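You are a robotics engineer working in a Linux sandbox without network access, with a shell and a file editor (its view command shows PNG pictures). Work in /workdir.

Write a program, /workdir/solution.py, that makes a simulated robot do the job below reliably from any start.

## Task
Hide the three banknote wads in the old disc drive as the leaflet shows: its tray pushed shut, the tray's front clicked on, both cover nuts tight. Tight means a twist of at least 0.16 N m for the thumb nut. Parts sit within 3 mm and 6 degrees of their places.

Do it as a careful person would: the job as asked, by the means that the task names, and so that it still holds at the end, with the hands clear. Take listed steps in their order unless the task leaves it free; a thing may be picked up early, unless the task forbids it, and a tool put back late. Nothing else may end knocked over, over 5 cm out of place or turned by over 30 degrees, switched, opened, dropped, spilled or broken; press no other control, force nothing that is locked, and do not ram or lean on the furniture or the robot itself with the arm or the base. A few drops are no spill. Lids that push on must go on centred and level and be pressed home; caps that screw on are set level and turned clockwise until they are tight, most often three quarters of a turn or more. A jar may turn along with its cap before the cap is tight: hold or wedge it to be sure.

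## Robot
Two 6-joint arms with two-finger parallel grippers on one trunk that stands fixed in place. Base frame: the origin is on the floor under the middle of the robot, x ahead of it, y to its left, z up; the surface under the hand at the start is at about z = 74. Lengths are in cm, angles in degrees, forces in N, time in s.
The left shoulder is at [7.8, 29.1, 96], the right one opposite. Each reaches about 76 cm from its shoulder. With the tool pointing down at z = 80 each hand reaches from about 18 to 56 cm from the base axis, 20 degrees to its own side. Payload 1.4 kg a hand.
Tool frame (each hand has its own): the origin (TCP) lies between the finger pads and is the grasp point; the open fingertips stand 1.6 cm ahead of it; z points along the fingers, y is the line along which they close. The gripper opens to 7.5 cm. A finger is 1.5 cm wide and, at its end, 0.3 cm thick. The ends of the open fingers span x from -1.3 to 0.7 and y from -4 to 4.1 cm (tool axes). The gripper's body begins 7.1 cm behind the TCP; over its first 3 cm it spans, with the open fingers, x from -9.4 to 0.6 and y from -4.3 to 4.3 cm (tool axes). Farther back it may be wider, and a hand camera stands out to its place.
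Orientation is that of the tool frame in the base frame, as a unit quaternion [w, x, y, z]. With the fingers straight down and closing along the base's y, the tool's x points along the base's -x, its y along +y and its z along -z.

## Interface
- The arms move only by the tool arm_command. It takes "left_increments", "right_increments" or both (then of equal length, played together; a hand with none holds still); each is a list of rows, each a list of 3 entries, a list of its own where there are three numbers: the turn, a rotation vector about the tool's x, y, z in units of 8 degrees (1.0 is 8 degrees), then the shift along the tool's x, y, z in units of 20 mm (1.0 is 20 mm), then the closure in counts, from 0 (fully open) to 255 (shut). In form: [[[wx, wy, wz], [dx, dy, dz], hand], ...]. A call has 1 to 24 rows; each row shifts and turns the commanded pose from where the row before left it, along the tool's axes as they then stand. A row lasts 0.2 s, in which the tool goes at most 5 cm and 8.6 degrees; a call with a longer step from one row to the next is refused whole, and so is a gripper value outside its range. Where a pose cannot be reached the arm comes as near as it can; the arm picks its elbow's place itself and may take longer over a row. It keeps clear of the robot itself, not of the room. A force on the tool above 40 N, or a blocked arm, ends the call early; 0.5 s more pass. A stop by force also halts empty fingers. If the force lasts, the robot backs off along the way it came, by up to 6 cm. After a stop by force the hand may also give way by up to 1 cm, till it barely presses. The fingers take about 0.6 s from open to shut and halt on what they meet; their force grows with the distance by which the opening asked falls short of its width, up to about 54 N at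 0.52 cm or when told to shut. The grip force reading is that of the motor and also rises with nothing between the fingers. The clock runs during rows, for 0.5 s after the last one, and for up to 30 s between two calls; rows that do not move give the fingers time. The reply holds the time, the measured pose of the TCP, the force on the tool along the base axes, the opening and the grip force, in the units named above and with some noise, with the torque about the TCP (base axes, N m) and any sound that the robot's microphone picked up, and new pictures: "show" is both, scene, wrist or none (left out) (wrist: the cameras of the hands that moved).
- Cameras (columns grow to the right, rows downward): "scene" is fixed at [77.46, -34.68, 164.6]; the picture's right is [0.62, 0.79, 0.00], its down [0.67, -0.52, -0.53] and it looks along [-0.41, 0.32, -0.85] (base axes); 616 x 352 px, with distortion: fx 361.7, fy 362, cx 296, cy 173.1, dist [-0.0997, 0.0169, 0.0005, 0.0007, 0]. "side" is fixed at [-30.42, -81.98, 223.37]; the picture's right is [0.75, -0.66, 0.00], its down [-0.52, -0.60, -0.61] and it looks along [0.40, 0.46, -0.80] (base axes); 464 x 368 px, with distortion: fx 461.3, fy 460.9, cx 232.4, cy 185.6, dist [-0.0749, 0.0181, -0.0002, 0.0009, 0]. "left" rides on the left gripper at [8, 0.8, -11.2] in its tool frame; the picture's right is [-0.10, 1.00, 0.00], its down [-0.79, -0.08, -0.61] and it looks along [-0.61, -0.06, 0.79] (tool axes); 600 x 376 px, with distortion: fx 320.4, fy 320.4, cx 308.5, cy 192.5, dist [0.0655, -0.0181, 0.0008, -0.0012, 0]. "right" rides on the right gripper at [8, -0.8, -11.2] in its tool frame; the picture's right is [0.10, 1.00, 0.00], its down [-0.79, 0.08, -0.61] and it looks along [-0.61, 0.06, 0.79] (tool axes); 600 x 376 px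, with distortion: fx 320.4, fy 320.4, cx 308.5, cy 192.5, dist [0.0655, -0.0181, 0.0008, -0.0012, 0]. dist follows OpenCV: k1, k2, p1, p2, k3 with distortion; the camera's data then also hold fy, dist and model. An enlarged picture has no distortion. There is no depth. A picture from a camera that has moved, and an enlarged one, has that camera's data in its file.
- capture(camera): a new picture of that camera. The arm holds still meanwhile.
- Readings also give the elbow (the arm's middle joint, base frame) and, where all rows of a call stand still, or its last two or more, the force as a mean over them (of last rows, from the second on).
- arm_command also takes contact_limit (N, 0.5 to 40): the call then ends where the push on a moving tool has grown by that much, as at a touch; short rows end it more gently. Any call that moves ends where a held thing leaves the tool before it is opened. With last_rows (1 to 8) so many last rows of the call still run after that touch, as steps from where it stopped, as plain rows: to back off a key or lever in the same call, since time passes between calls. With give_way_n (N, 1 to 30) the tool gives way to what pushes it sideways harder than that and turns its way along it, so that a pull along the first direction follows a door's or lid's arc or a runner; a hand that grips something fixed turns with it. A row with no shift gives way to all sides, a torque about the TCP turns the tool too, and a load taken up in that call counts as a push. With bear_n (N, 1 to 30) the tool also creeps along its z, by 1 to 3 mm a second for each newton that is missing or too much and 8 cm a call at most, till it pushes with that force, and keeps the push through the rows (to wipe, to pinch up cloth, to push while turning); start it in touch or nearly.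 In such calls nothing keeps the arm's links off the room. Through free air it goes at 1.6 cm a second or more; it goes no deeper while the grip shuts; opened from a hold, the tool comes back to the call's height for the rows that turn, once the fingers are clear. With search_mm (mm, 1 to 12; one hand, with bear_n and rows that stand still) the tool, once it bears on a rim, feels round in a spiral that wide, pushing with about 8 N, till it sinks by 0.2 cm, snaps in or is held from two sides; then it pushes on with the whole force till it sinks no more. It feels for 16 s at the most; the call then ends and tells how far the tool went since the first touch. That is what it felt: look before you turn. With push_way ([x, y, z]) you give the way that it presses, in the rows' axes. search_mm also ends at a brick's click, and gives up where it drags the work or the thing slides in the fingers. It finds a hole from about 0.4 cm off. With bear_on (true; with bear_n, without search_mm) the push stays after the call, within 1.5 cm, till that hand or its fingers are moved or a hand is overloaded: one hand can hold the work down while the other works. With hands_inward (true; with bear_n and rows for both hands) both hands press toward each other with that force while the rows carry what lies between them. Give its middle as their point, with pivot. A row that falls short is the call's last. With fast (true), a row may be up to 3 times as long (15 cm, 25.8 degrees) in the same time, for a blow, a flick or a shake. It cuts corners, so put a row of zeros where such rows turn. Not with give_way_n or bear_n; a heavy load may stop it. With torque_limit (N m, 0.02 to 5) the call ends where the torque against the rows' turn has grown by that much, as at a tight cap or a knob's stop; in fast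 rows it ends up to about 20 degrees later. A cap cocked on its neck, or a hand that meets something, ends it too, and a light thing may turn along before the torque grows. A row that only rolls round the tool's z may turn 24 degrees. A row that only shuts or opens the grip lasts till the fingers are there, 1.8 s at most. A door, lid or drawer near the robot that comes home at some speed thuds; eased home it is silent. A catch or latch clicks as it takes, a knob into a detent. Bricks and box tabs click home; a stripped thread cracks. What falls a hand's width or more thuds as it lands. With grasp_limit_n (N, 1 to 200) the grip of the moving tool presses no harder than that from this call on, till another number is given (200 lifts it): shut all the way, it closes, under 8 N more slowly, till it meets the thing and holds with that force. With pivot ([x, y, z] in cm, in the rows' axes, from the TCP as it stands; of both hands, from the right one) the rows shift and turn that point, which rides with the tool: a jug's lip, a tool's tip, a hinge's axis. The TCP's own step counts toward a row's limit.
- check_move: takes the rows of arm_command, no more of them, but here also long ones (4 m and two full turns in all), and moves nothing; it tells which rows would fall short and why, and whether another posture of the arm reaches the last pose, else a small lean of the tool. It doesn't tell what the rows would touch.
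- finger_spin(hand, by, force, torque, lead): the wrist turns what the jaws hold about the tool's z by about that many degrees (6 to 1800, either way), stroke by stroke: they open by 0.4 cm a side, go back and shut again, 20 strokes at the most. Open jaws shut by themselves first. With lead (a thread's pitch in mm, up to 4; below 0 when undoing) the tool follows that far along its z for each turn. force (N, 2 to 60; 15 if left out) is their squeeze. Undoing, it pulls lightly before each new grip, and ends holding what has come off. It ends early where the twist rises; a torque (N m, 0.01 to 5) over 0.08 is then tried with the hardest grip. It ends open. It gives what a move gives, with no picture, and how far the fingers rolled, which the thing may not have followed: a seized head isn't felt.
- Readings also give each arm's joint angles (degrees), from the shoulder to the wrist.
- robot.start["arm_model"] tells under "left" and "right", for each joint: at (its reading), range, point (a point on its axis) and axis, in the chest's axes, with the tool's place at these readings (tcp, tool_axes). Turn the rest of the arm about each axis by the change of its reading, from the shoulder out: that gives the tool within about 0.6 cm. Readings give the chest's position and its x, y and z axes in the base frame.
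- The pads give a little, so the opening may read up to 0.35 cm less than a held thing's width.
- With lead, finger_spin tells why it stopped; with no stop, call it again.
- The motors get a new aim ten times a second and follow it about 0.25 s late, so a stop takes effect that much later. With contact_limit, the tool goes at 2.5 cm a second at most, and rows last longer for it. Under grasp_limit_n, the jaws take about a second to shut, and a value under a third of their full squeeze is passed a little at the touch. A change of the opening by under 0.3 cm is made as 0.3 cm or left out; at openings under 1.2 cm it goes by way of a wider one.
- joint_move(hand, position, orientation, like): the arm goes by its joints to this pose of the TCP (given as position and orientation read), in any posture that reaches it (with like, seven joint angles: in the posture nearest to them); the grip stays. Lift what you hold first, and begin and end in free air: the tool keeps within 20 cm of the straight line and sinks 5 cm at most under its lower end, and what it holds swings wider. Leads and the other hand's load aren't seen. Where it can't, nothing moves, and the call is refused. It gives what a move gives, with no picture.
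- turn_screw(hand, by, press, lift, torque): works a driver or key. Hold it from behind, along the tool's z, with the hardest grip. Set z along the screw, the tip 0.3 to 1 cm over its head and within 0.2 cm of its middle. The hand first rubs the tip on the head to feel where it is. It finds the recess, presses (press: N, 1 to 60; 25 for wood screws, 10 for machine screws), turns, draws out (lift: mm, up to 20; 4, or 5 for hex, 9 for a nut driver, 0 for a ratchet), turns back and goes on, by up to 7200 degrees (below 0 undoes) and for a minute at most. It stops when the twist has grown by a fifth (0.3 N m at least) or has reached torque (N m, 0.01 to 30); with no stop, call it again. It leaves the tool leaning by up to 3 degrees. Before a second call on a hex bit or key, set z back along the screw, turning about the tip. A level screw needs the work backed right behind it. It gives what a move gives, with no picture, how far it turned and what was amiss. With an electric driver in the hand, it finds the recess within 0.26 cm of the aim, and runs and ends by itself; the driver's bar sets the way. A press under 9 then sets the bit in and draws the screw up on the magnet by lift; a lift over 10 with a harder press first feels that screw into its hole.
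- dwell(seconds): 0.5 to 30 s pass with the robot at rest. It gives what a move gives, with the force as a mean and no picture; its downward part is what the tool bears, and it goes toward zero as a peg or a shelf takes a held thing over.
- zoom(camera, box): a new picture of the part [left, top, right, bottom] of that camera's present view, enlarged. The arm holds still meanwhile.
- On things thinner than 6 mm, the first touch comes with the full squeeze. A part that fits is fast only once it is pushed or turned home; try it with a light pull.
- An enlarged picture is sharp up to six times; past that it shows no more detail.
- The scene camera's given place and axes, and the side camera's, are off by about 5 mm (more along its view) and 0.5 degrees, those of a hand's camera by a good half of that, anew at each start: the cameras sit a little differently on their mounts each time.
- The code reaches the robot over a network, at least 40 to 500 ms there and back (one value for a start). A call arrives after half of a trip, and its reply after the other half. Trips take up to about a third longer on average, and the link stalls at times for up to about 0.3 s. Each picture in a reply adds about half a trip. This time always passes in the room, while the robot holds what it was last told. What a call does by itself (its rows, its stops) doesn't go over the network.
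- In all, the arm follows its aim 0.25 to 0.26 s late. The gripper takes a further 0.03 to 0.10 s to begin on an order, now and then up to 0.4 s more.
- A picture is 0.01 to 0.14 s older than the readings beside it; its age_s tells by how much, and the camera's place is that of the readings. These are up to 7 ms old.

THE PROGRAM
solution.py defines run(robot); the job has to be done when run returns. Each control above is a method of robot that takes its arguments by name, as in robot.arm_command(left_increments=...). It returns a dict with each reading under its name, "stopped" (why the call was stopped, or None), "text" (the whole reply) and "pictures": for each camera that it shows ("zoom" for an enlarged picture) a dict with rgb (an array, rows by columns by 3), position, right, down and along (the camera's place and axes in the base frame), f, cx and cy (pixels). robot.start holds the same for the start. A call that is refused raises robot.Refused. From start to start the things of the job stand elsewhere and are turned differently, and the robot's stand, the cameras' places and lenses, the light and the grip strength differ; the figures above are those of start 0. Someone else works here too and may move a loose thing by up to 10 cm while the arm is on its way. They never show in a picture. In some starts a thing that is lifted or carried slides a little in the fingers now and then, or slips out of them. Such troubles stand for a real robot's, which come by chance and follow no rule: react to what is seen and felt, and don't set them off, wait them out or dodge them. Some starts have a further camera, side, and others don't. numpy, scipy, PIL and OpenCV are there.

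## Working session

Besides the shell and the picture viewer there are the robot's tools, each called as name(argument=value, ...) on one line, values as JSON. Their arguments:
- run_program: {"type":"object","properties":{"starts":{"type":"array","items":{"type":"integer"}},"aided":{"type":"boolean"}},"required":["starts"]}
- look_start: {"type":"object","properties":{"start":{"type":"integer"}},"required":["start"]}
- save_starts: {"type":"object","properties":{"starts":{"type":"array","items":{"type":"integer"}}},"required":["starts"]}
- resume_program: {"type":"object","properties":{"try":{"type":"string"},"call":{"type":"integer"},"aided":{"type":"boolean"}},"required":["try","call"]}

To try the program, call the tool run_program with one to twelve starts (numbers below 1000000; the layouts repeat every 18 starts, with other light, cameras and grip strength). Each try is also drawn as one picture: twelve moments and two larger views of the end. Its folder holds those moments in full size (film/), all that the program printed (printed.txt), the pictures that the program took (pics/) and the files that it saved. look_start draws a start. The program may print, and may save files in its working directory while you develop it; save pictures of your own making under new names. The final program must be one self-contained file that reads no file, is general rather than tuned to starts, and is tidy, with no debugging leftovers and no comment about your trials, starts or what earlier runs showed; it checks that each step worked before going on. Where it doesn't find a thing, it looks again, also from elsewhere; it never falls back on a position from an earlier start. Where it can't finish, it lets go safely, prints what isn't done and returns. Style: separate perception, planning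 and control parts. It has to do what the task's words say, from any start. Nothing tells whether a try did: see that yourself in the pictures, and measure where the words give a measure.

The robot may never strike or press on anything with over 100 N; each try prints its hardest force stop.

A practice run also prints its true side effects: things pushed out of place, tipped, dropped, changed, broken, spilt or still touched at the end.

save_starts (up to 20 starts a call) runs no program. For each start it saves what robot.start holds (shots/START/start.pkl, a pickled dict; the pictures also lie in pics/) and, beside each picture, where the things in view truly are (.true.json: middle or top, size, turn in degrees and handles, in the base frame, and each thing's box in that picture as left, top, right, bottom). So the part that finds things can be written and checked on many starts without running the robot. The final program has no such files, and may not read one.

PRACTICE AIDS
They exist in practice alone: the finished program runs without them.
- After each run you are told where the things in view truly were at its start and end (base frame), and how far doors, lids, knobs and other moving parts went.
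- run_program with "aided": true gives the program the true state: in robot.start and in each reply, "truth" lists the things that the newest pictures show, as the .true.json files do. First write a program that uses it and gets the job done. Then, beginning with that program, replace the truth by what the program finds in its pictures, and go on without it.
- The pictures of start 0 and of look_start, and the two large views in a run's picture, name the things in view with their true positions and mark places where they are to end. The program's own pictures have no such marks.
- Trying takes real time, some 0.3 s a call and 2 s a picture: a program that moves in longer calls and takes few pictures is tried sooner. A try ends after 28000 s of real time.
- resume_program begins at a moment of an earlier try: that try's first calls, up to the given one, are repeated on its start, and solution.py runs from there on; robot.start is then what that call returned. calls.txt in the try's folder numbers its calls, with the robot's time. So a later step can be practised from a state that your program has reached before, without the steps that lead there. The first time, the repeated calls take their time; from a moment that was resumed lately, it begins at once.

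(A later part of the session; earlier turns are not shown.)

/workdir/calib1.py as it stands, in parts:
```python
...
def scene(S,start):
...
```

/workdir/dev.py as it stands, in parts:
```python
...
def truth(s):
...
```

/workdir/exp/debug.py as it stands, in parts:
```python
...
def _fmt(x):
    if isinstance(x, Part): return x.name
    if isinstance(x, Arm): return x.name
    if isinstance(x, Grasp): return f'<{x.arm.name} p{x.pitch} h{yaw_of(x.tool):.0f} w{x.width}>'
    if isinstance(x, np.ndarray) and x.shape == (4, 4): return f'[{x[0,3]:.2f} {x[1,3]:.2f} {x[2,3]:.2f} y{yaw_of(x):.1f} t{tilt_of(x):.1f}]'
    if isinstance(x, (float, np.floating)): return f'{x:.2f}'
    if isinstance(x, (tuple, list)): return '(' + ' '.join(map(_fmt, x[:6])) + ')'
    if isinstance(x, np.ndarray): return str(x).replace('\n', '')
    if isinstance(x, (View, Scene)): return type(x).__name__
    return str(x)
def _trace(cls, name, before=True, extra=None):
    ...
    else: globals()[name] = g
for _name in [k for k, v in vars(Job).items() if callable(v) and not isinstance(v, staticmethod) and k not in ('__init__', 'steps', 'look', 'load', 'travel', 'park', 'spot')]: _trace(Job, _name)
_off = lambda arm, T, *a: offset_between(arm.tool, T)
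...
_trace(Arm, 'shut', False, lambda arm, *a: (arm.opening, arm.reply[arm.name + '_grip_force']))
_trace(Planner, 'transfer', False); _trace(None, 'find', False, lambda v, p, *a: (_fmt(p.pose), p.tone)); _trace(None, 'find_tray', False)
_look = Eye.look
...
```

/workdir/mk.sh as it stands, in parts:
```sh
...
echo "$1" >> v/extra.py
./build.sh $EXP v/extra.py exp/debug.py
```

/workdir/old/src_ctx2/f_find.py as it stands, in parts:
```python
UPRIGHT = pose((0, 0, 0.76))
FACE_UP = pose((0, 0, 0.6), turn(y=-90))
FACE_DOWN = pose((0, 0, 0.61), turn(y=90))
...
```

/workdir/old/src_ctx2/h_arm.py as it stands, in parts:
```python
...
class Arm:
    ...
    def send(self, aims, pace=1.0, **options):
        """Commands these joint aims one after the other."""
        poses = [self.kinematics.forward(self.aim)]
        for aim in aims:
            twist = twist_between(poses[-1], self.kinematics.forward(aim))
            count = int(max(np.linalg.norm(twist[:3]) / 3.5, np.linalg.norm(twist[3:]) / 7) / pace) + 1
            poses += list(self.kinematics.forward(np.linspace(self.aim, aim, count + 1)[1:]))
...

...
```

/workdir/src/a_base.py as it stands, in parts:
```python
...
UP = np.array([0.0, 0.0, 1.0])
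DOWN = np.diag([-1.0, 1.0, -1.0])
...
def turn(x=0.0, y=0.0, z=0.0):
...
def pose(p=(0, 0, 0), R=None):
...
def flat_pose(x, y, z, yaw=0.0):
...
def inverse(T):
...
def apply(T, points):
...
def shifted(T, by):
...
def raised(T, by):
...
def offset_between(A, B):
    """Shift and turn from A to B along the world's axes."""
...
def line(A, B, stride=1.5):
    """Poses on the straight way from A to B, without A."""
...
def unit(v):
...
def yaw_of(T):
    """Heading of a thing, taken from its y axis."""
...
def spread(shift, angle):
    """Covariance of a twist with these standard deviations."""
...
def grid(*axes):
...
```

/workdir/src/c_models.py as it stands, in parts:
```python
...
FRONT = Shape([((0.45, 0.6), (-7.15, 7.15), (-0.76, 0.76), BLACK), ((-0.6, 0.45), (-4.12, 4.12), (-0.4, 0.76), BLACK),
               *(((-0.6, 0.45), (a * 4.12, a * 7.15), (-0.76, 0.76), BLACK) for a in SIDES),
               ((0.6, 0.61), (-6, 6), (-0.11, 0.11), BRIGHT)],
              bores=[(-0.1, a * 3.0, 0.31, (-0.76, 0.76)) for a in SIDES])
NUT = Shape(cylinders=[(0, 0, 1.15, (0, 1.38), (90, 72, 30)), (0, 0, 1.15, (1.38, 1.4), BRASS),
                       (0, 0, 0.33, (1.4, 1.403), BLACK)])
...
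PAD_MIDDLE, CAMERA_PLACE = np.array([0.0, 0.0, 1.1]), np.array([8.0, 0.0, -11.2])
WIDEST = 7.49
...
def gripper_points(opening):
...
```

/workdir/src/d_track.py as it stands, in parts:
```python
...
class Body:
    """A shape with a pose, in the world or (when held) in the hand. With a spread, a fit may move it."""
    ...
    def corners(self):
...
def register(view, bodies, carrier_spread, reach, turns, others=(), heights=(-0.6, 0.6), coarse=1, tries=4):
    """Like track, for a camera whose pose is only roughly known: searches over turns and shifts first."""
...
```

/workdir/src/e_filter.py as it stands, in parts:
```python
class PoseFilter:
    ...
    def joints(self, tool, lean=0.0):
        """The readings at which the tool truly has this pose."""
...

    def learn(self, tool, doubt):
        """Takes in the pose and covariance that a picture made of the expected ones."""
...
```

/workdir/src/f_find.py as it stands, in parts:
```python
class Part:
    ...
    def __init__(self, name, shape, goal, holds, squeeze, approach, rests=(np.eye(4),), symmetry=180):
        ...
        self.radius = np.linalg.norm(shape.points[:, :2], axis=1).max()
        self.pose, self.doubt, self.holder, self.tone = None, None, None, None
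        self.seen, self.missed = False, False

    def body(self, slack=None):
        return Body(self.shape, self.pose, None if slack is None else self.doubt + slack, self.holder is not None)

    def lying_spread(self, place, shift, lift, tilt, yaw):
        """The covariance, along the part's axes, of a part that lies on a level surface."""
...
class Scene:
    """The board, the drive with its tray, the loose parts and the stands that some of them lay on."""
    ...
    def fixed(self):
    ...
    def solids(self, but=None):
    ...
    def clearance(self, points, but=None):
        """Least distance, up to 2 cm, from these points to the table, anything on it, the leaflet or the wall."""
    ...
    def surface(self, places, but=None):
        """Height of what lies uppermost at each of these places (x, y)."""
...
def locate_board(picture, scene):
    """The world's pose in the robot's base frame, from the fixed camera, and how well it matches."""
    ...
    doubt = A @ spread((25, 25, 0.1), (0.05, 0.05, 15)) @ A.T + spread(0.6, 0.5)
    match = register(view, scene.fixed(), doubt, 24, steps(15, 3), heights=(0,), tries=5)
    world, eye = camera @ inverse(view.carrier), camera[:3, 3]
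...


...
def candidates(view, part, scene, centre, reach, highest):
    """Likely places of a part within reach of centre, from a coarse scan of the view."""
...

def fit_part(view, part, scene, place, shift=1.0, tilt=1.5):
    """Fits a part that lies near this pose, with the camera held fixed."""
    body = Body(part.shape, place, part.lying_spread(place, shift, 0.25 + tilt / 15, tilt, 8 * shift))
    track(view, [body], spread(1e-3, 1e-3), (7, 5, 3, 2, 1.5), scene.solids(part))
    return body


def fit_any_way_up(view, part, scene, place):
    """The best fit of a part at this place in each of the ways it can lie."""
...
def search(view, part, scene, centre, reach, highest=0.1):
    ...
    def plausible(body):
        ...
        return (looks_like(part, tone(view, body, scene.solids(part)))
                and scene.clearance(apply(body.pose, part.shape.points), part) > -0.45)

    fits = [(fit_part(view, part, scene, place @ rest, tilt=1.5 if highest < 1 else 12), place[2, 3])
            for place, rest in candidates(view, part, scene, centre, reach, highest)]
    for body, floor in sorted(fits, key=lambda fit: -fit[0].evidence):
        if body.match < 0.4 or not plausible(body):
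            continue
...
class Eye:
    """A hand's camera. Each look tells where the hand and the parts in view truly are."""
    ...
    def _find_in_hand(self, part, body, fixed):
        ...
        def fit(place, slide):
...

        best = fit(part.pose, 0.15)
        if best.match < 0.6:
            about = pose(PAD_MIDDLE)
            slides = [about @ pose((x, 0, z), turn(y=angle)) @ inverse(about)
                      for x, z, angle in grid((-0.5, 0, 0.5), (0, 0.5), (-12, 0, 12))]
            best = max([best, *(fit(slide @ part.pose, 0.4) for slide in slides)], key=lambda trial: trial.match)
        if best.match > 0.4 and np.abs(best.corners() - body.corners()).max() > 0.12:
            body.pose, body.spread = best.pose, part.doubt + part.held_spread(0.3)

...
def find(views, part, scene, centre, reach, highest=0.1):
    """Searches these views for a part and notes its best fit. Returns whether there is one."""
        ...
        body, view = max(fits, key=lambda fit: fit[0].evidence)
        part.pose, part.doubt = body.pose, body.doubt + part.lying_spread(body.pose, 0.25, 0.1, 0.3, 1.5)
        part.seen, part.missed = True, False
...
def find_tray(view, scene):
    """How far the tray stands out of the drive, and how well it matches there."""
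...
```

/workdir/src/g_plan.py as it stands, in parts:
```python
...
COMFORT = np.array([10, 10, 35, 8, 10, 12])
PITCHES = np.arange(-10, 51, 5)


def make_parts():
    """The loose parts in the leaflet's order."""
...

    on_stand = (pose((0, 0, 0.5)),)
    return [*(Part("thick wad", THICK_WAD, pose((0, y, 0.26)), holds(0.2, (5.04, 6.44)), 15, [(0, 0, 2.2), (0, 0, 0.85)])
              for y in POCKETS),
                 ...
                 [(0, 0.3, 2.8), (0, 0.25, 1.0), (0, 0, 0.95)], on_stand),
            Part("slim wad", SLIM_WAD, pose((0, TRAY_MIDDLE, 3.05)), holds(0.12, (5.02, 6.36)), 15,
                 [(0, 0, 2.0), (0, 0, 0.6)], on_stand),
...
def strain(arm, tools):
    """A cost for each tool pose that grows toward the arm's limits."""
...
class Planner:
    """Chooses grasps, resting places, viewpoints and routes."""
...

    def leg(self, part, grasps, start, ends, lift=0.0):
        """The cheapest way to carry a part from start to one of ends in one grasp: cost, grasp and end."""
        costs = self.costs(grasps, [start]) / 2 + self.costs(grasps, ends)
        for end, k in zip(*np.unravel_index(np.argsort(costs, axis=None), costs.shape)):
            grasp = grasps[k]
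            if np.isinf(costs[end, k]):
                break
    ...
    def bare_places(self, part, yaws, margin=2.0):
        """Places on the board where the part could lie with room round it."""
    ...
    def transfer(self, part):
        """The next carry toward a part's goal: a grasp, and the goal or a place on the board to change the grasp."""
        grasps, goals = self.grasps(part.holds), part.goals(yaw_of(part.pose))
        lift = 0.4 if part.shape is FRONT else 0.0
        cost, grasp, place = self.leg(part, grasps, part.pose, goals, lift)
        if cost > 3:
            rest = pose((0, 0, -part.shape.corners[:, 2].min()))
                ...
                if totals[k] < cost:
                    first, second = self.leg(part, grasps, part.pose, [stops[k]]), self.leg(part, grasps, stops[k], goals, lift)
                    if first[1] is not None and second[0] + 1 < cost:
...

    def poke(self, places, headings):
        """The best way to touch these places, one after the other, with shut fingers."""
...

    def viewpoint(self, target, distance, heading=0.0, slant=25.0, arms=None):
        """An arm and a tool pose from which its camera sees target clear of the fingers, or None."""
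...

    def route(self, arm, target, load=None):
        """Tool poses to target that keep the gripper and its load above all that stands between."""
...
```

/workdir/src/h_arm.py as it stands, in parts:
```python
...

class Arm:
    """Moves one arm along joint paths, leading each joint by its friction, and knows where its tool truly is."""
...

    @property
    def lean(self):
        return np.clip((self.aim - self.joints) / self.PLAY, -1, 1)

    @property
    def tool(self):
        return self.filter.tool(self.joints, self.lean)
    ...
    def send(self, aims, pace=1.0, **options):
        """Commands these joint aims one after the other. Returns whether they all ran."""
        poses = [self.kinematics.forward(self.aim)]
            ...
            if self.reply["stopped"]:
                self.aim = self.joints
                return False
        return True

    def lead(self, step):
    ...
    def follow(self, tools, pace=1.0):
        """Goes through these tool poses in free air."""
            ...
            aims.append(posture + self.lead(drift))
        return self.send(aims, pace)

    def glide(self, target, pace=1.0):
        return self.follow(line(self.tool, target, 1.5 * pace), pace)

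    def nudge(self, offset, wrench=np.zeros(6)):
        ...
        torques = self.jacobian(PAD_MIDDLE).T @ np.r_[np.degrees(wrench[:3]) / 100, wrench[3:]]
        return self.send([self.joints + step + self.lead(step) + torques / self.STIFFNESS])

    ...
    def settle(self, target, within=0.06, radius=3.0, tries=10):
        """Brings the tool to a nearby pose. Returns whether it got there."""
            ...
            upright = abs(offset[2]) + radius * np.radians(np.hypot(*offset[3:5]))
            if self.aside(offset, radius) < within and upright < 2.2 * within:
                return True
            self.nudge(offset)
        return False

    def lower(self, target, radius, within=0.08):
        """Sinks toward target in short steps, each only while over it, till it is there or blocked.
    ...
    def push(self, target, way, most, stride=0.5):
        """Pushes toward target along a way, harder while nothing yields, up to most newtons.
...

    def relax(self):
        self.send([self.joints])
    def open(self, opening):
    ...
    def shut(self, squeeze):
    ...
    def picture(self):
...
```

View /workdir/v/a.png

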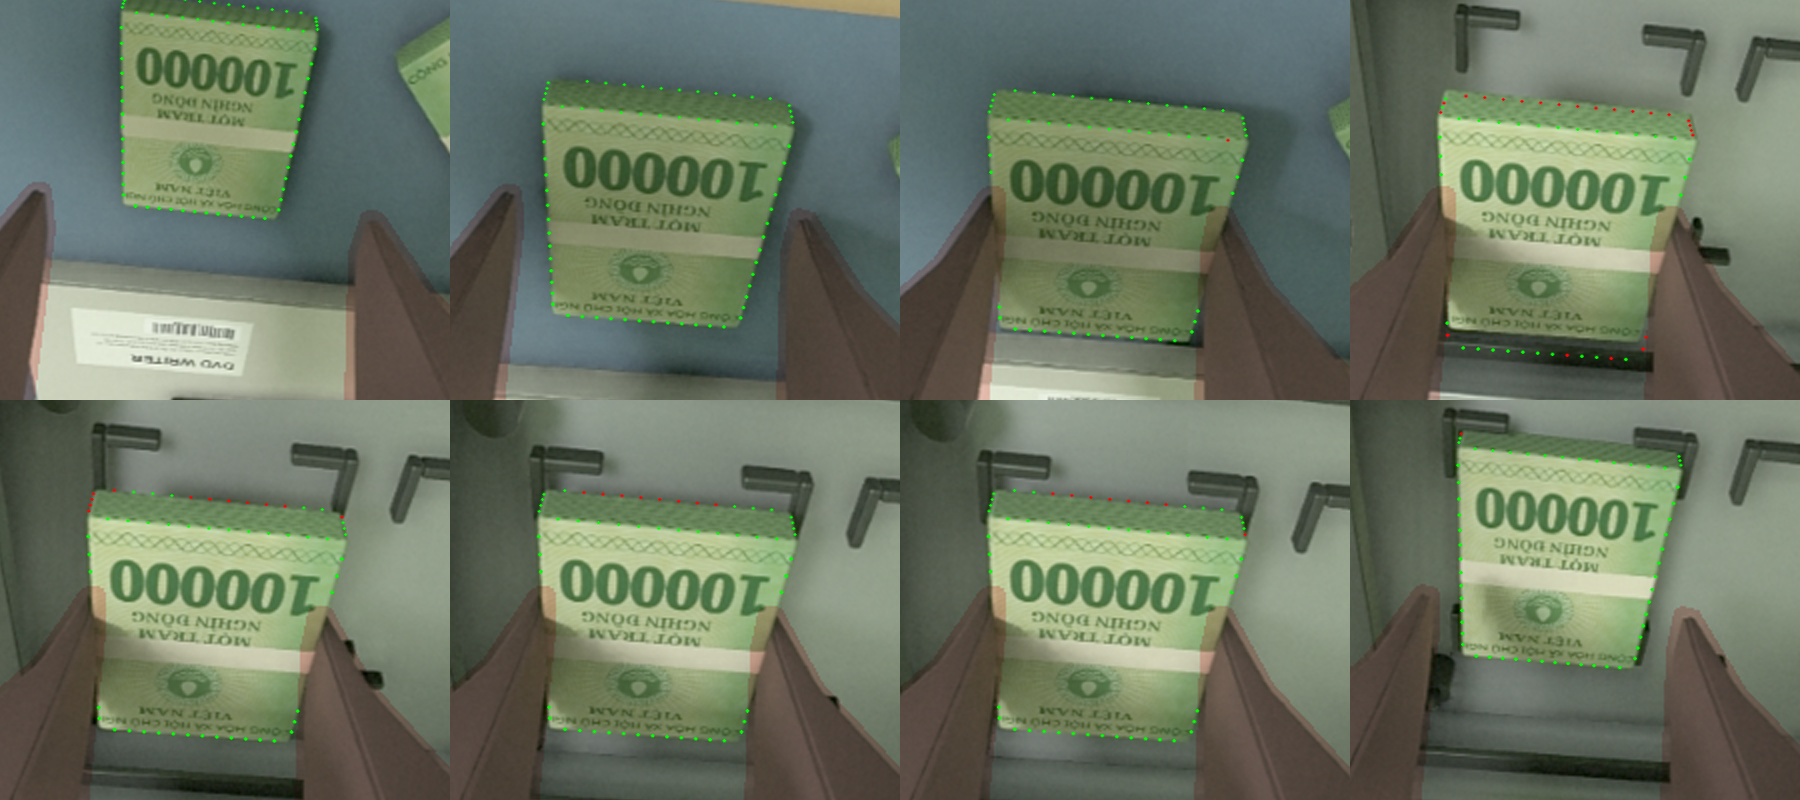

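```bash
cd /workdir && cat > ed.py <<'EOF'
def edit(p,*pairs):
    s=open(p).read()
    for a,b in pairs:
        assert s.count(a)==1,(p,a,s.count(a))
        s=s.replace(a,b)
    open(p,'w').write(s)
def cut(p,a,b,new):
    s=open(p).read();assert s.count(a)==1,(p,a,s.count(a));i=s.index(a);j=s.index(b,i+1) if b else len(s)
    open(p,'w').write(s[:i]+new+s[j:])
EOF
python3 - <<'EOF'
from ed import *
edit('src/e_filter.py',('''    def learn(self''','''    def follow_board(self, motion, shift, yaw):
        """Takes in that the world has moved by about this much."""
        self.base = inverse(motion) @ self.base
        self.doubt[:6, :6] += spread((shift, shift, 0), (0, 0, yaw))

    def learn(self'''))
edit('src/f_find.py',
('''        self.pose, self.doubt, self.holder, self.tone = None, None, None, None
        self.seen, self.missed = False, False
''','''        self.pose, self.doubt, self.grasp, self.tone = None, None, None, None
        self.seen, self.missed = False, False

    @property
    def holder(self):
        return self.grasp and self.grasp.arm

    def rest_at(self, place):
        """The way of lying that comes nearest to this pose."""
        return max(self.rests, key=lambda rest: rest[2, :3] @ place[2, :3])
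'''),
('''    match = register(view, scene.fixed(), doubt''','''    match = register(view, scene.solids(), doubt'''),
('''def fit_part(view, part, scene, place, shift=1.0, tilt=1.5):
    """Fits a part that lies near this pose, with the camera held fixed."""
    body = Body(part.shape, place, part.lying_spread(place, shift, 0.25 + tilt / 15, tilt, 8 * shift))
''','''def fit_part(view, part, scene, place, tilt=0.2):
    """Fits a part that lies near this pose, with the camera held fixed."""
    on_stand = part.rests[0][2, 3] > -part.shape.corners[:, 2].min()
    body = Body(part.shape, place, part.lying_spread(place, 1.0, 0.03 + 0.2 * on_stand + tilt / 12, tilt, 8))
'''),
('''                and scene.clearance(apply(body.pose, part.shape.points), part) > -0.45)

    fits = [(fit_part(view, part, scene, place @ rest, tilt=1.5 if highest < 1 else 12), place[2, 3])
            for place, rest in candidates(view, part, scene, centre, reach, highest)]
    for body, floor in sorted(fits, key=lambda fit: -fit[0].evidence):
''','''                and scene.clearance(apply(body.pose, np.vstack([part.shape.points, inside])), part) > -0.45)

    inside, fits = (part.shape.corners + part.shape.corners.mean(0) * 9) / 10, []
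    for place, rest in candidates(view, part, scene, centre, reach, highest):
        level = fit_part(view, part, scene, place @ rest)
        leaning = fit_part(view, part, scene, place @ rest, tilt=12) if highest > 1 else level
        fits.append((leaning if leaning.match > level.match + 0.06 else level, place[2, 3]))
    for body, floor in sorted(fits, key=lambda fit: -fit[0].evidence):
'''),
('''        if best.match < 0.6:
''','''        if best.match < 0.65:
'''),
('''            best = max([best, *(fit(slide @ part.pose, 0.4) for slide in slides)], key=lambda trial: trial.match)
''','''            other = max((fit(slide @ part.pose, 0.4) for slide in slides), key=lambda trial: trial.match)
            best = other if other.match > best.match + 0.12 else best
'''),
('''body.doubt + part.lying_spread(body.pose, 0.25, 0.1, 0.3, 1.5)''','''body.doubt + part.lying_spread(body.pose, 0.25, 0.05, 0.2, 1.5)'''))
edit('src/h_arm.py',('''class Arm:''','''class Mishap(Exception):
    """Something went otherwise than planned; the step is taken up again from what is then seen."""


class Arm:'''),
('''        """Commands these joint aims one after the other. Returns whether they all ran."""''','''        """Commands these joint aims one after the other."""'''),
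('''                self.aim = self.joints
                return False
        return True
''','''                self.aim = self.joints
                raise Mishap(self.reply["stopped"])
'''),
('''        return self.send(aims, pace)''','''        self.send(aims, pace)'''),
('''        return self.follow(line(''','''        self.follow(line('''),
('''        return self.send([self.joints + step''','''        self.send([self.joints + step'''),
('''            if self.aside(offset, radius) < within and upright < 2.2 * within:
                return True
''','''            if self.aside(offset, radius) < within and upright < 2.2 * within:
                return True
            if np.linalg.norm(offset[:2]) > 2.5:
                raise Mishap("the hand is not where it should be")
'''),
('''    def relax(self):''','''    @property
    def twist(self):
        """The torque on the tool about the vertical."""
        return self.reply[self.name + "_wrist_torque"][2]

    def relax(self):'''))
edit('src/g_plan.py',("(5.04, 6.44)","(5.08, 6.48)"),("(5.02, 6.36)","(5.08, 6.48)"),("on_stand = (pose((0, 0, 0.5)),)","on_stand = (pose((0, 0, 0.6)),)"),
('''    def leg(self, part, grasps, start, ends, lift=0.0):
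        """The cheapest way to carry a part from start to one of ends in one grasp: cost, grasp and end."""
        costs = self.costs(grasps, [start]) / 2 + self.costs(grasps, ends)
''','''    def leg(self, part, grasps, start, ends, lift=0.0, twist=0.0):
        """The cheapest way to carry a part from start to one of ends in one grasp: cost, grasp and end.

        The fingers let go lift above the end, after a twist about the vertical.
        """
        costs = self.costs(grasps, [start]) / 2 + self.costs(grasps, ends)
        if twist:
            costs += (self.costs(grasps, np.array(ends) @ flat_pose(0, 0, 0, twist)) - self.costs(grasps, ends)) / 2
'''),
('''        lift = 0.4 if part.shape is FRONT else 0.0
        cost, grasp, place = self.leg(part, grasps, part.pose, goals, lift)
''','''        ending = (0.4 * (part.shape is FRONT), FIRST_TURN * (part.shape is NUT))
        cost, grasp, place = self.leg(part, grasps, part.pose, goals, *ending)
'''),
("self.leg(part, grasps, stops[k], goals, lift)","self.leg(part, grasps, stops[k], goals, *ending)"),
("PITCHES = np.arange(-10, 51, 5)\n","PITCHES = np.arange(-10, 51, 5)\nFIRST_TURN, TOPPLE = -50, 63\n"))
edit('src/g_plan.py',('''        costs = self.costs(grasps, [start]) / 2 + self.costs(grasps, ends)
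        if twist:
            costs += (self.costs(grasps, np.array(ends) @ flat_pose(0, 0, 0, twist)) - self.costs(grasps, ends)) / 2
''','''        costs = sum(self.costs(grasps, places) for places in ([start], ends, np.array(ends) @ flat_pose(0, 0, 0, twist))) / 2
'''))
cut('src/g_plan.py','    def viewpoint(self','    def route(self','''    def roll(self, front):
        """A grasp on the lying front, and a leaning place from which it falls a quarter turn nearer to upright."""
        rest = front.rest_at(front.pose)
        width, _, height = np.ptp(apply(rest, FRONT.corners), axis=0)
        holds = [(inverse(rest) @ flat_pose(0, y, height - 0.65, yaw), width) for y in (-5.3, 5.3) for yaw in (90, 270)]
        leaning = pose(R=turn(y=-TOPPLE if rest is FACE_DOWN else TOPPLE)) @ pose(R=rest[:3, :3])
        leaning = raised(leaning, -apply(leaning, FRONT.corners)[:, 2].min())
        ends = [place @ leaning for place in self.bare_places(front, range(0, 360, 20), 1.8)]
        grasps = [grasp for grasp in self.grasps(holds) if 0 <= grasp.pitch <= 25]
        return self.leg(front, grasps, front.pose, ends, 0.45)[1:] if ends else (None, None)

    def stroke(self, nut):
        """A grasp on a nut that stands on its stud, and how far it can turn the nut clockwise in one go."""
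        grasps, headings = self.grasps(nut.holds[:1]), np.arange(180, -181, -10)
        costs = self.costs(grasps, [nut.goal @ flat_pose(0, 0, 0, heading) for heading in headings])
        _, first, count, k = min((costs[first:first + count + 1, k].max() + 20 / count, first, count, k)
                                 for first in range(len(headings) - 3) for k in range(len(grasps))
                                 for count in range(3, min(16, len(headings) - first)))
        return grasps[k], headings[first], 10 * count

    def viewpoint(self, points, eye, arms=None):
        """An arm and a tool pose with its camera at eye, from which these points are seen clear of the fingers."""
        angles = grid(np.arange(-165, 180, 15), np.arange(-20, 51, 7), (-24, -12, 0, 12, 24))
        tools = np.array([pose(eye, turn(z=yaw) @ turn(y=-pitch) @ turn(x=roll) @ DOWN) @ pose(-CAMERA_PLACE)
                          for yaw, pitch, roll in angles])
        x, y, z = np.moveaxis((np.array(points) - eye) @ tools[:, :3, :3], -1, 0)
        ahead, aside = np.degrees(np.arctan2(-x, z)), np.degrees(np.arctan2(y, np.hypot(x, z)))
        hidden = (np.maximum(0, abs(ahead - 21) - 9) / 3) ** 2 + (np.maximum(0, abs(aside) - 28) / 4) ** 2
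        costs = hidden.mean(1) + ((angles[:, 1:] / 35) ** 2).sum(1)
        options = [(cost, arm, tool) for arm in arms or self.arms for cost, tool in zip(costs + strain(arm, tools), tools)]
        for cost, arm, tool in sorted(options, key=lambda option: option[0]):
            if cost < 15 and self.scene.clearance(apply(tool, gripper_points(WIDEST))) > 1.5:
                return arm, tool
        return None, None

''')
EOF
cat > src/i_job.py <<'EOF'


# ======================================================================================================================
# The job
# ======================================================================================================================

class Unfinished(Exception):
    """A step could not be done."""


class Job:
    PARKING = {"left": (26, 28, 100), "right": (26, -28, 100)}
    BOARD_MIDDLE, BOARD_REACH = (-3.5, -3), (20, 42)

    def __init__(self, robot):
        pictures = robot.start["pictures"]
        self.robot, self.scene = robot, Scene(make_parts())
        self.world, _ = locate_board(pictures["scene"], self.scene)
        self.arms = [Arm(robot, name, self.world) for name in self.PARKING]
        self.eyes = {arm: Eye(arm, self.scene, pictures[arm.name]) for arm in self.arms}
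        self.planner = Planner(self.arms, self.scene)
        self.parked = set()
        for arm, eye in self.eyes.items():
            eye.look(pictures[arm.name])

    def steps(self):
        first, second, card, slim, front, cover, near_nut, far_nut = self.scene.parts
        return [("finding the parts", self.survey),
                ("first thick wad into its pocket", lambda: self.seat(first)),
                ("second thick wad into its pocket", lambda: self.seat(second)),
                ("circuit card onto its posts", lambda: self.seat(card)),
                ("tray pushed shut", self.shut_tray),
                ("slim wad into the tray", lambda: self.seat(slim)),
                ("tray front clicked on", lambda: self.click_on(front)),
                ("cover on", lambda: self.seat(cover)),
                ("first nut tight", lambda: self.screw_on(near_nut)),
                ("second nut tight", lambda: self.screw_on(far_nut))]

    def persist(self, step):
        """Does a step, taking it up again after each mishap."""
        for _ in range(7):
            try:
                return step()
            except Mishap as mishap:
                print(f"Starting over: {mishap}")
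                self.regroup()
        raise Unfinished("it went wrong again and again")

    def regroup(self):
        """Lifts the hands clear after a mishap and makes sure of where the board is."""
        for arm in self.arms:
            part = self.load(arm)
            if part and self.has_left(part):
                arm.open(part.grasp.wide)
                part.pose, part.grasp, part.missed = arm.tool @ part.pose, None, True
            if arm not in self.parked:
                arm.glide(raised(arm.tool, max(3.0, 11 - arm.tool[2, 3])))
                if not self.eyes[arm].look(arm.picture()):
                    self.get_bearings()

    def get_bearings(self):
        for arm in self.arms:
            self.park(arm)
        world, match = locate_board(self.robot.capture(camera="scene")["pictures"]["scene"], self.scene)
        world = world if match > 0.4 else self.world
        for arm in self.arms:
            arm.filter.follow_board(inverse(self.world) @ world, 0.8, 1.0)
            self.eyes[arm].look(arm.picture())
        self.world = world

    # Moving and looking

    def look(self, arm):
        part = self.load(arm)
        if part and self.has_left(part):
            raise Mishap(f"the {part.name} has left the fingers")
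        if not self.eyes[arm].look(arm.picture()):
            raise Mishap("the drive is not seen where it should be")
        return self.eyes[arm].view

    def load(self, arm):
        return next((part for part in self.scene.parts if part.holder is arm), None)

    @staticmethod
    def has_left(part):
        return "left the tool" in (part.holder.reply["stopped"] or "") or part.holder.opening < part.grasp.width - 0.6

    def park(self, arm):
        if arm not in self.parked:
            target = inverse(self.world) @ pose(self.PARKING[arm.name], DOWN)
            arm.follow(self.planner.route(arm, target, self.load(arm)))
            self.parked.add(arm)

    def travel(self, arm, target, alone=True):
        """Takes an arm to a pose over the board, by default with the other one out of its way."""
        for other in self.arms:
            if other is not arm and alone:
                self.park(other)
        self.parked.discard(arm)
        arm.follow(self.planner.route(arm, target, self.load(arm)))

    def view_from(self, points, eye, arms=None):
        """Looks at these points from eye with whichever hand suits. Returns the view, or None."""
        arm, tool = self.planner.viewpoint(points, np.array(eye, float), arms)
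        if arm is None:
            return None
        self.travel(arm, tool, alone=arms is None)
        if arm.closure:
            arm.open(WIDEST)
        return self.look(arm)

    def view_round(self, x, y, distance, arms=None):
        """Looks at the board round a place."""
        for back in (0.4, 0.7, 1.0):
            eye = (x, y, 0) + unit(np.array([-back, 0, 1])) * distance
            view = self.view_from(grid((x - distance / 6, x + distance / 6), (y - distance / 2, y + distance / 2), [0]), eye, arms)
            if view is not None:
                return [view]
        return []

    def survey(self):
        first, second, card, slim, front, cover, *nuts = self.scene.parts
        views = [eye.view for eye in self.eyes.values()]
        for x in (-12, 2, -7):
            for arm, y in zip(self.arms, (19, -22)):
                views += self.view_round(x, y, 36, [arm])
            for part in (cover, card, first, second, slim, front, *nuts):
                if part.pose is None:
                    find(views, part, self.scene, self.BOARD_MIDDLE, self.BOARD_REACH)
            views, missing = [], [part.name for part in self.scene.parts if part.pose is None]
            if not missing:
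                break
        else:
            raise Unfinished("not found: " + ", ".join(missing))
        self.scene.stands = [Body(part.shape, raised(part.pose, -part.shape.corners[:, 2].max())) for part in (card, slim)]
        if first.pose[1, 3] > second.pose[1, 3]:
            first.trade(second)

    def spot(self, arm, part):
        """Looks for a lying part where it should be, and then round about. Returns whether it was seen."""
        view = self.look(arm)
        if not part.seen:
            part.missed = not find([view], part, self.scene, part.pose[:2, 3], 12, 5.5)
        return part.seen

    def recover(self, part):
        """Looks round the place where a part last was, and then all over the board."""
        for x, y, distance in [(*part.pose[:2, 3], 26), (*part.pose[:2, 3], 34), *grid((-13, 2), (0, 24, -26), [34])]:
            if find(self.view_round(x, y, distance), part, self.scene, (x, y), (14, 21), 5.5):
                return
        raise Unfinished(f"the {part.name} was lost from sight")

    # Picking and putting

    def pick(self, part, grasp):
        """Takes hold of a part. Returns whether the hand has it."""
        arm, planned = grasp.arm, part.body().corners()

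        def still_there():
            return self.spot(arm, part) and abs(part.body().corners() - planned).max() < 1.5

        self.travel(arm, raised(part.pose @ grasp.tool, 6))
        if arm.closure:
            arm.open(WIDEST)
        if not still_there():
            return False
        arm.glide(raised(part.pose @ grasp.tool, 2.0))
        if not still_there():
            return False
        arm.open(grasp.wide)
        arm.settle(raised(part.pose @ grasp.tool, 1.8), 0.15)
        arm.glide(raised(part.pose @ grasp.tool, 0.3), 0.5)
        if not still_there():
            return False
        arm.settle(part.pose @ grasp.tool, 0.09, 2.0)
        in_hand = inverse(arm.tool) @ part.pose
        arm.shut(part.squeeze)
        if abs(arm.opening + 0.1 - grasp.width) > 0.4:
            arm.open(grasp.wide)
            return False
        part.pose = shifted(in_hand, (0, -(in_hand @ grasp.tool)[1, 3], 0))
        part.grasp, part.doubt = grasp, part.doubt + spread(0.04, 0.8)
        arm.glide(raised(arm.tool, 2.5), 0.5)
        self.look(arm)
        return True

    def release(self, part, away=(0, 0, 0)):
        """Opens the fingers, draws them away and up, and looks at what they have left."""
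        arm = part.holder
        arm.relax()
        arm.open(part.grasp.loose)
        part.pose, part.grasp, part.doubt = arm.tool @ part.pose, None, spread(0.15, 1.5)
        arm.follow(line(arm.tool, shifted(arm.tool, away), 0.75) + line(shifted(arm.tool, away), shifted(arm.tool, away + 3 * UP), 0.75), 0.5)

    def set_down(self, part, place, away=(0, 0, 0)):
        """Lays a held part on the board."""
        arm = part.holder
        self.travel(arm, raised(place, 2) @ inverse(part.pose))
        self.look(arm)
        arm.glide(raised(place, 0.5) @ inverse(part.pose))
        arm.lower(raised(place, -0.15) @ inverse(part.pose), 0, 0.5)
        self.release(part, away)

    def fetch(self, part):
        """Gets a part into a hand that can put it in, with stops to change the grasp. Returns its goal."""
        for _ in range(8):
            if part.holder:
                goal = self.planner.goal_in_hand(part)
                if goal is not None:
                    return goal
                self.set_down(part, self.planner.place_aside(part))
            if part.missed:
                self.recover(part)
            if part.shape is FRONT:
                self.stand_up(part)
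            grasp, place, final = self.planner.transfer(part)
            if grasp is None:
                raise Unfinished(f"no hand can bring the {part.name} to its place")
            if self.pick(part, grasp):
                if final:
                    return place
                self.set_down(part, place)
                self.spot(grasp.arm, part)
        raise Mishap(f"the {part.name} could not be picked up")

    def line_up(self, part, place, approach):
        """Carries a held part by these offsets from its place and holds it just over it."""
        arm = part.holder

        def tool(offset):
            return shifted(place, offset) @ inverse(part.pose)

        if len(approach) > 1:
            self.travel(arm, raised(tool(approach[0]), 1))
        for offset in approach:
            self.look(arm)
            arm.settle(tool(offset), 0.15, part.radius, 3)
        for _ in range(3):
            self.look(arm)
            if arm.aside(offset_between(arm.tool, tool(approach[-1])), part.radius) < 0.07:
                break
            arm.settle(tool(approach[-1]), 0.06, part.radius)

    def insert(self, part, place, depth):
        """Lowers a held part into its place, if need be a few times. Returns whether it came within depth of it."""
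        arm = part.holder
        for attempt in range(4):
            self.line_up(part, place, part.approach[-1 if attempt else 0:])
            if arm.lower(raised(place, -0.1) @ inverse(part.pose), part.radius) - 0.1 < depth:
                return True
            arm.glide(raised(arm.tool, 0.6), 0.5)
        return False

    @staticmethod
    def is_seated(part):
        if part.holder or part.missed or not part.seen:
            return False
        return abs(part.body().corners() - apply(part.goals(yaw_of(part.pose))[0], part.shape.corners)).max() < 0.28

    def seat(self, part):
        for _ in range(4):
            place, arm = self.fetch(part), part.holder
            if self.insert(part, place, 0.17):
                self.release(part)
                self.spot(arm, part)
                if self.is_seated(part):
                    return
        raise Unfinished(f"the {part.name} does not sit in its place")

    # The tray and its front

    def shut_tray(self):
        for _ in range(3):
            start, end = (pose((0, y, 2.1)) for y in (-12.3 - self.scene.tray_out, -10.9))
            grasp = self.planner.poke([start, end], (0,))
            arm = grasp.arm
            self.travel(arm, raised(start, 5) @ grasp.tool)
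            self.look(arm)
            arm.open(0)
            arm.glide(start @ grasp.tool)
            self.look(arm)
            left = arm.push(end @ grasp.tool, (0, 1, 0), 12)
            arm.relax()
            self.scene.tray_out = max(0.0, left - 0.4)
            arm.glide(shifted(arm.tool, (0, -1.5, 0)))
            arm.glide(raised(arm.tool, 6))
            arm.open(WIDEST)
            self.scene.tray_out, match = find_tray(self.look(arm), self.scene)
            if match > 0.45 and self.scene.tray_out < 0.2:
                return
        raise Unfinished("the tray does not stay shut")

    def inspect(self, front):
        """Looks at the front from its sides to tell which way up it lies."""
        middle = front.pose[:3, 3]
        place = flat_pose(*middle[:2], self.scene.surface(middle[None, :2], front)[0], yaw_of(front.pose))
        across, evidence, fits = place[:3, 0] * -np.sign(place[0, 0]), 0.0, None
        for side in (0.7, -0.7, 1.1, -0.3):
            view = self.view_from(front.body().corners(), middle + unit(across * side + UP) * 22)
            if view is not None:
                fits = fit_any_way_up(view, front, self.scene, place)
                evidence += np.array([body.evidence for body in fits])
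                print(evidence, np.array([body.match for body in fits]))
                if np.diff(np.sort(evidence))[-1] > 8 and side < 0:
                    break
        if fits is None or fits[evidence.argmax()].match < 0.5:
            front.missed = True
            raise Mishap("the tray front is not seen where it was")
        front.pose, front.seen = fits[evidence.argmax()].pose, True
        front.doubt = front.lying_spread(front.pose, 0.25, 0.05, 0.2, 1.5)

    def stand_up(self, front):
        for _ in range(6):
            self.inspect(front)
            if front.rest_at(front.pose) is UPRIGHT:
                return
            grasp, place = self.planner.roll(front)
            if grasp is None:
                raise Unfinished("no hand can stand the tray front up")
            if self.pick(front, grasp):
                self.set_down(front, place, -2.5 * unit((place @ grasp.tool)[:3, 2] * (1, 1, 0)))
                front.pose = flat_pose(*front.pose[:2, 3], 0, yaw_of(front.pose)) @ front.rest_at(front.pose)
            if front.missed:
                self.recover(front)
        raise Unfinished("the tray front does not stay upright")

    def click_on(self, front):
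        place, arm = self.fetch(front), front.holder
        self.line_up(front, place, front.approach)
        arm.lower(raised(place, 0.25) @ inverse(front.pose), 3)
        self.look(arm)
        arm.push(raised(place, 0.25) @ inverse(front.pose), -UP, 10, 0.15)
        self.release(front)
        self.look(arm)
        top = raised(pose(place[:3, 3]), 0.76)
        grasp = self.planner.poke([top], (0,))
        arm = grasp.arm
        self.travel(arm, raised(top, 2.5) @ grasp.tool)
        arm.open(0)
        self.look(arm)
        arm.settle(raised(top, 1.0) @ grasp.tool, 0.1, 1)
        arm.push(raised(top, -1) @ grasp.tool, -UP, 26, 0.2)
        arm.relax()
        arm.glide(raised(arm.tool, 4))
        arm.open(WIDEST)
        front.doubt = spread(0.3, 2)
        self.look(arm)

    # The nuts

    def turn_about(self, arm, axis, angle, sink=0.0):
        start = arm.tool
        arm.follow([raised(pose(axis, turn(z=angle * share)) @ pose(-axis) @ start, -sink * share)
                    for share in np.linspace(0, 1, int(abs(angle) / 5) + 2)[1:]])

    def screw_on(self, nut):
        place, arm = self.fetch(nut), nut.holder
        self.line_up(nut, place, nut.approach)
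        arm.lower(raised(place, -0.1) @ inverse(nut.pose), 0)
        self.look(arm)
        self.turn_about(arm, place[:3, 3], FIRST_TURN, 0.2)
        self.look(arm)
        self.release(nut)
        self.spot(arm, nut)
        grasp, heading, span = self.planner.stroke(nut)
        arm = grasp.arm

        def tool():
            return flat_pose(*nut.goal[:2, 3], nut.pose[2, 3], heading) @ grasp.tool

        self.travel(arm, raised(tool(), 2))
        self.look(arm)
        arm.open(grasp.wide)
        arm.glide(tool())
        for _ in range(14):
            self.look(arm)
            arm.settle(tool(), 0.1, 1, 3)
            arm.shut(15)
            self.turn_about(arm, place[:3, 3], -span, 0.1)
            print("TWIST", arm.twist, arm.reply[arm.name + "_contact_force"], arm.opening, arm.reply[arm.name + "_grip_force"], arm.aim - arm.joints)
            tight = arm.twist > 0.25
            arm.relax()
            arm.open(grasp.wide)
            if tight:
                break
            nut.doubt = nut.doubt + spread((0.01, 0.01, 0.1), 0.1)
            self.turn_about(arm, place[:3, 3], span)
        arm.glide(raised(arm.tool, 3))
        self.look(arm)

    def clear_hands(self):
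        for arm in self.arms:
            self.park(arm)


def run(robot):
    job = Job(robot)
    steps_left = job.steps()
    try:
        while steps_left:
            job.persist(steps_left[0][1])
            steps_left.pop(0)
    except (Unfinished, robot.Refused) as trouble:
        print(f"Stopped: {trouble}. Not done: " + "; ".join(name for name, _ in steps_left))
    job.clear_hands()
EOF
python3 - <<'EOF'
from ed import *
edit('src/f_find.py',('''    def body(self, slack=None):''','''    def trade(self, other):
        """Swaps what is known of this part and of one that looks like it."""
        for name in ("pose", "doubt", "tone"):
            mine = getattr(self, name)
            setattr(self, name, getattr(other, name))
            setattr(other, name, mine)

    def body(self, slack=None):'''))
edit('src/g_plan.py',('''    def poke(self''','''    def goal_in_hand(self, part):
        """The goal that a held part can be taken to in its present grasp, or None."""
        goals = part.goals(yaw_of(part.holder.tool @ part.pose))
        return self.leg(part, [part.grasp], part.holder.tool @ part.pose, goals, *self.ending(part))[2]

    def place_aside(self, part):
        """A place on the board where a held part can be laid down."""
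        now = part.holder.tool @ part.pose
        places = [place @ pose(R=part.rest_at(now)[:3, :3]) for place in self.bare_places(part, range(0, 360, 30))]
        places = [raised(place, -apply(place, part.shape.corners)[:, 2].min()) for place in places]
        return self.leg(part, [part.grasp], raised(now, 3), places)[2] if places else None

    @staticmethod
    def ending(part):
        return 0.4 * (part.shape is FRONT), FIRST_TURN * (part.shape is NUT)

    def poke(self'''),('''        ending = (0.4 * (part.shape is FRONT), FIRST_TURN * (part.shape is NUT))
''','''        ending = self.ending(part)
'''))
edit('exp/debug.py',("'look', 'load', 'travel', 'park', 'spot')","'look', 'load', 'travel', 'park', 'spot', 'persist', 'view_round')"),
("_trace(Planner, 'transfer', False);","_trace(Planner, 'transfer', False); _trace(Planner, 'roll', False); _trace(Planner, 'stroke', False);"),
("        return str(x)\n" if 0 else "    if isinstance(x, np.ndarray): return str(x)","    if isinstance(x, np.ndarray) and x.size > 12: return '..'\n    if isinstance(x, np.ndarray): return str(x)"))
EOF
cat > t_plan.py <<'EOF'
from dev import *
class R: pass
for s in map(int,sys.argv[1:]):
    st=start(s);T=truth(s);O=np.r_[[x for x in T if x['name']=='old disc drive'][0]['centre'][:2],74.8]
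    r=R();r.start=st;arms=[Arm(r,h,pose(O)) for h in ('left','right')];S=Scene(make_parts());P=Planner(arms,S)
    names=['green','green','card','slim','front','cover','nut','nut'];used=[]
    dflt={'card':(4,-33.5),'cover':(2,25.15),'nut':(-14,-19.5),'slim':(-11,-33),'green':(-12.7,30.5)}
    for p,n in zip(S.parts,names):
        c=sorted([t for t in T if n in t['name'] and t not in used],key=lambda t:t['centre'][1])
        if c: t=c[0];used.append(t);xy=np.array(t['centre'][:2])-O[:2];yaw=t['yaw']+90
        else: xy=dflt[n];yaw=0;t={}
        p.pose=flat_pose(*xy,.68 if n in('card','slim') else 0,yaw)
        if n=='front': p.pose=flat_pose(*xy,0,yaw-90)@FACE_UP if t.get('tilt',0)>45 else flat_pose(-14.15,0,.76,180)
        if n in('card','slim'): S.stands.append(Body(p.shape,raised(p.pose,-p.shape.corners[:,2].max())))
    o=[];t=time.time()
    for p,n in zip(S.parts,names):
        if n=='slim':S.tray_out=0
        x=n
        if n=='front':
            m=p.pose[:3,3];place=flat_pose(0,0,0,yaw_of(p.pose));across=place[:3,0]*-np.sign(place[0,0])
            x+=' views '+''.join((lambda a:a.name[0] if a else '-')(P.viewpoint(p.body().corners(),m+unit(across*side+UP)*22)[0]) for side in (.7,-.7,1.1,-.3))
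        if n=='front' and p.rest_at(p.pose) is not UPRIGHT:
            g,place=P.roll(p)
            if g is None:x+=' NOROLL';p.pose=flat_pose(-14.15,0,.76,180)
            else: x+=f" roll {g.arm.name[0]}{g.pitch:+d}@({place[0,3]:.0f},{place[1,3]:.0f},{yaw_of(place):.0f}) {g.arm.filter.joints(place@g.tool).round()}";p.pose=flat_pose(*place[:2,3],0,yaw_of(place))@UPRIGHT
        for k in range(3):
            g,place,final=P.transfer(p)
            if g is None: x+=' NONE';p.pose=p.goal;break
            el=[g.arm.filter.joints(Q@g.tool)[2] for Q in (p.pose,place)]
            x+=f" {g.arm.name[0]}{g.pitch:+d}h{yaw_of(place@g.tool):.0f}e{el[0]:.0f}/{el[1]:.0f}"
            p.pose=place
            if final:break
            x+=f"@({place[0,3]:.0f},{place[1,3]:.0f})"
        if n=='nut':g,h,sp=P.stroke(p);x+=f' S{g.arm.name[0]}{g.pitch:+d}h{h}/{sp}'
        o.append(x)
    v=''.join((lambda a:a.name[0] if a else '-')(P.viewpoint(grid((x-6,x+6),(y-18,y+18),[0]),(x,y,0)+unit(np.array([-.4,0,1]))*36,[a])[0]) for x in (-12,2) for a,y in zip(arms,(19,-22)))
    print(s,O[:2],round(time.time()-t),v,' | '.join(o),flush=True)
EOF
export OMP_NUM_THREADS=1; (python3 t_plan.py 0 1 2 3 4 5 6 7 8 > v/f1.txt 2>&1 & python3 t_plan.py 9 10 11 12 13 14 15 16 17 > v/f2.txt 2>&1; wait); cat v/f1.txt v/f2.txt
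```

```text
0 [43.3  3. ] 2 lrlr green l+10h-0e139/63 | green l+0h-0e129/65 | card r+0h-60e85/62 | slim r+10h-0e136/65 | front views llll roll r+0@(-9,-25,-100) [-17.  43. 133.  18.  28. -16.] r+0h-0e118/68 | cover l+0h-90e98/60 | nut l-10h30e44/89 Sl+0h80/150 | nut l+5h-60e67/63 Sl+5h80/150
1 [38.3 -7. ] 3 lrlr green r+5h-0e58/101 | green l+5h-0e145/63 | card r+0h-30e91/93 | slim r+0h-0e133/91 | front views rlrl roll r+0@(-5,-27,80) [ 22.  56. 106.  64. 139.  54.] r+0h90e122/111@(3,-21) r+0h-0e112/101 | cover l+10h-90e109/57 | nut r+0h30e145/73 Sr+0h160/150 | nut r+5h150e145/61 Sl+10h70/150
2 [48.3 -7. ] 2 lrlr green l+0h-90e112/104@(-13,17) r+10h-0e58/75 | green l+25h-0e140/59 | card r+5h-60e61/65 | slim r+5h-0e113/60 | front views lrll r+0h90e100/77@(3,-21) r+0h-0e78/63 | cover l+30h-90e83/48 | nut r+10h60e131/58 Sl+5h70/150 | nut l+30h-0e61/65 Sl+30h20/100
3 [48.3  3. ] 1 lrlr green l+20h-0e123/61 | green l+10h-0e125/62 | card r+20h30e89/61 | slim r+15h-0e129/53 | front views lllr l+30h-0e118/52 | cover l+15h-90e82/58 | nut l+20h60e48/91 Sl+0h80/150 | nut l+15h-0e69/58 Sl+20h50/140
4 [53.3  8. ] 1 lrlr green l-10h90e117/53 | green l+15h-0e118/61 | card r+35h30e92/58 | slim r+35h-0e138/54 | front views llll l+30h-0e112/51 | cover l-10h90e51/58 | nut l-5h90e58/86 Sl+0h90/150 | nut l+25h-0e79/65 Sl+30h40/110
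5 [53.3 -7. ] 4 lrlr green l+0h30e101/81@(-11,15) r+15h-0e53/63 | green l+35h-0e142/57 | card r+20h-0e66/64 | slim r+15h-0e112/58 | front views rrlr r+0h90e87/88@(-5,-21) r+10h-0e90/60 | cover l+45h-90e62/44 | nut r+20h60e122/60 Sl+20h30/130 | nut l+40h-0e55/63 Sl+40h10/80
6 [48.3  3. ] 3 lrlr green l+20h-0e139/61 | green l+10h-0e131/62 | card r+20h30e89/61 | slim r+15h-0e129/53 | front views lrlr roll l+0@(-9,-27,100) [ 52.  65.  89. -34.  66.  77.] r+0h90e104/66@(3,-21) r+10h-0e72/65 | cover l+15h-90e82/58 | nut l+20h-0e56/103 Sl+0h80/150 | nut l+15h-0e63/58 Sl+20h50/140
7 [43.3 -2. ] 2 lrlr green l+15h-0e140/52 | green l+5h-0e135/60 | card r+0h-30e76/65 | slim r+0h-0e124/62 | front views lrlr roll r+0@(-1,-23,-120) [-17.  43. 137. -24.  30.  26.] r+0h-0e97/77 | cover l+10h-90e97/57 | nut r+10h60e140/59 Sl+0h70/150 | nut l+15h-0e62/70 Sl+10h50/150
8 [48.3 -7. ] 2 lrlr green r+20h-0e49/91 | green l+25h-0e140/59 | card r+5h-60e61/65 | slim r+5h-0e113/60 | front views lrll r+0h90e100/77@(3,-21) r+0h-0e78/63 | cover l+30h-90e82/48 | nut r+10h60e131/58 Sl+5h70/150 | nut l+30h-0e61/65 Sl+30h20/100
9 [48.3 -2. ] 2 lrlr green l+25h-0e139/50 | green l+15h-0e134/57 | card r+0h-60e59/52 | slim r+10h-0e122/59 | front views lrll r+0h90e88/72@(3,-21) r+5h-0e77/65 | cover l+25h-90e82/57 | nut r+20h60e133/63 Sl+0h70/150 | nut l+20h-0e60/58 Sl+25h30/110
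10 [53.3 -7. ] 5 lrlr green r+25h90e48/63 | green l+0h-90e97/91@(-13,17) r+20h-0e60/56 | card r+20h-0e66/64 | slim r+15h-0e112/58 | front views rrlr roll r+0@(-5,-23,-140) [-18.  47. 137. -50.  41.  54.] r+10h-0e90/59 | cover l+45h-90e62/44 | nut r+20h60e128/60 Sl+20h30/130 | nut l+40h-0e59/63 Sl+40h10/80
11 [ 43.3 -12. ] 1 lrlr green r+0h-0e61/84 | green r+15h-0e51/96 | card r+0h-30e64/84 | slim r+0h-0e116/81 | front views lrll r-10h-0e140/72 | cover l+30h-90e98/55 | nut r+0h30e138/72 Sr+0h150/150 | nut r+15h60e141/62 Sr+15h110/150
12 [43.3 -7. ] 2 lrlr green r+10h-0e50/92 | green l+0h-90e137/115@(-13,17) r+5h-0e63/71 | card r+0h-30e72/76 | slim r+0h-0e121/73 | front views llll r+0h90e111/95@(3,-21) r+0h-0e97/84 | cover l+20h-90e98/55 | nut r+0h150e133/80 Sl+0h70/150 | nut r+20h60e137/58 Sl+20h30/130
13 [53.3  3. ] 2 lrlr green l+30h-0e114/59 | green l+15h-0e116/47 | card r+30h30e85/63 | slim r+25h-0e128/51 | front views llll r+5h120e64/70@(-1,-21) r+20h-0e72/63 | cover l-10h90e57/48 | nut l+25h60e48/75 Sl+5h80/150 | nut l+25h-0e75/56 Sl+35h30/100
14 [53.3  3. ] 3 lrlr green l+0h90e96/114@(-13,17) l+30h-0e116/59 | green l+20h-0e126/60 | card r+30h30e85/63 | slim r+25h-0e128/51 | front views lllr roll r+0@(3,-19,-140) [  7.  53. 122. -54.  61.  73.] r+20h-0e52/63 | cover l-10h90e57/48 | nut l+30h30e52/92 Sl+5h80/150 | nut l+25h-0e76/56 Sl+35h30/100
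15 [48.3  3. ] 1 lrlr green l+20h-90e141/55 | green l-5h90e117/76 | card r+20h30e89/61 | slim r+15h-0e129/53 | front views lllr l+30h-0e118/52 | cover l+15h-90e82/58 | nut l+20h-0e55/103 Sl+0h80/150 | nut l+15h-0e67/58 Sl+20h50/140
16 [53.3 -2. ] 2 lrlr green l+0h30e97/89@(-11,15) r+25h-0e56/72 | green l+25h-0e132/55 | card r+20h30e66/53 | slim r+20h-0e121/56 | front views lrlr r+0h120e74/86@(-3,-21) r+15h-0e83/63 | cover l+40h-90e59/51 | nut r+25h60e131/54 Sl+10h40/150 | nut l+30h-0e65/56 Sl+35h20/90
17 [53.3 -7. ] 2 lrlr green r+25h90e48/63 | green l+35h-0e141/57 | card r+20h-0e66/64 | slim r+15h-0e112/58 | front views rrlr r+0h90e87/72@(-1,-21) r+10h-0e74/60 | cover l+45h-90e62/44 | nut r+20h60e133/60 Sl+20h30/130 | nut l+35h-0e58/52 Sl+40h10/80
```

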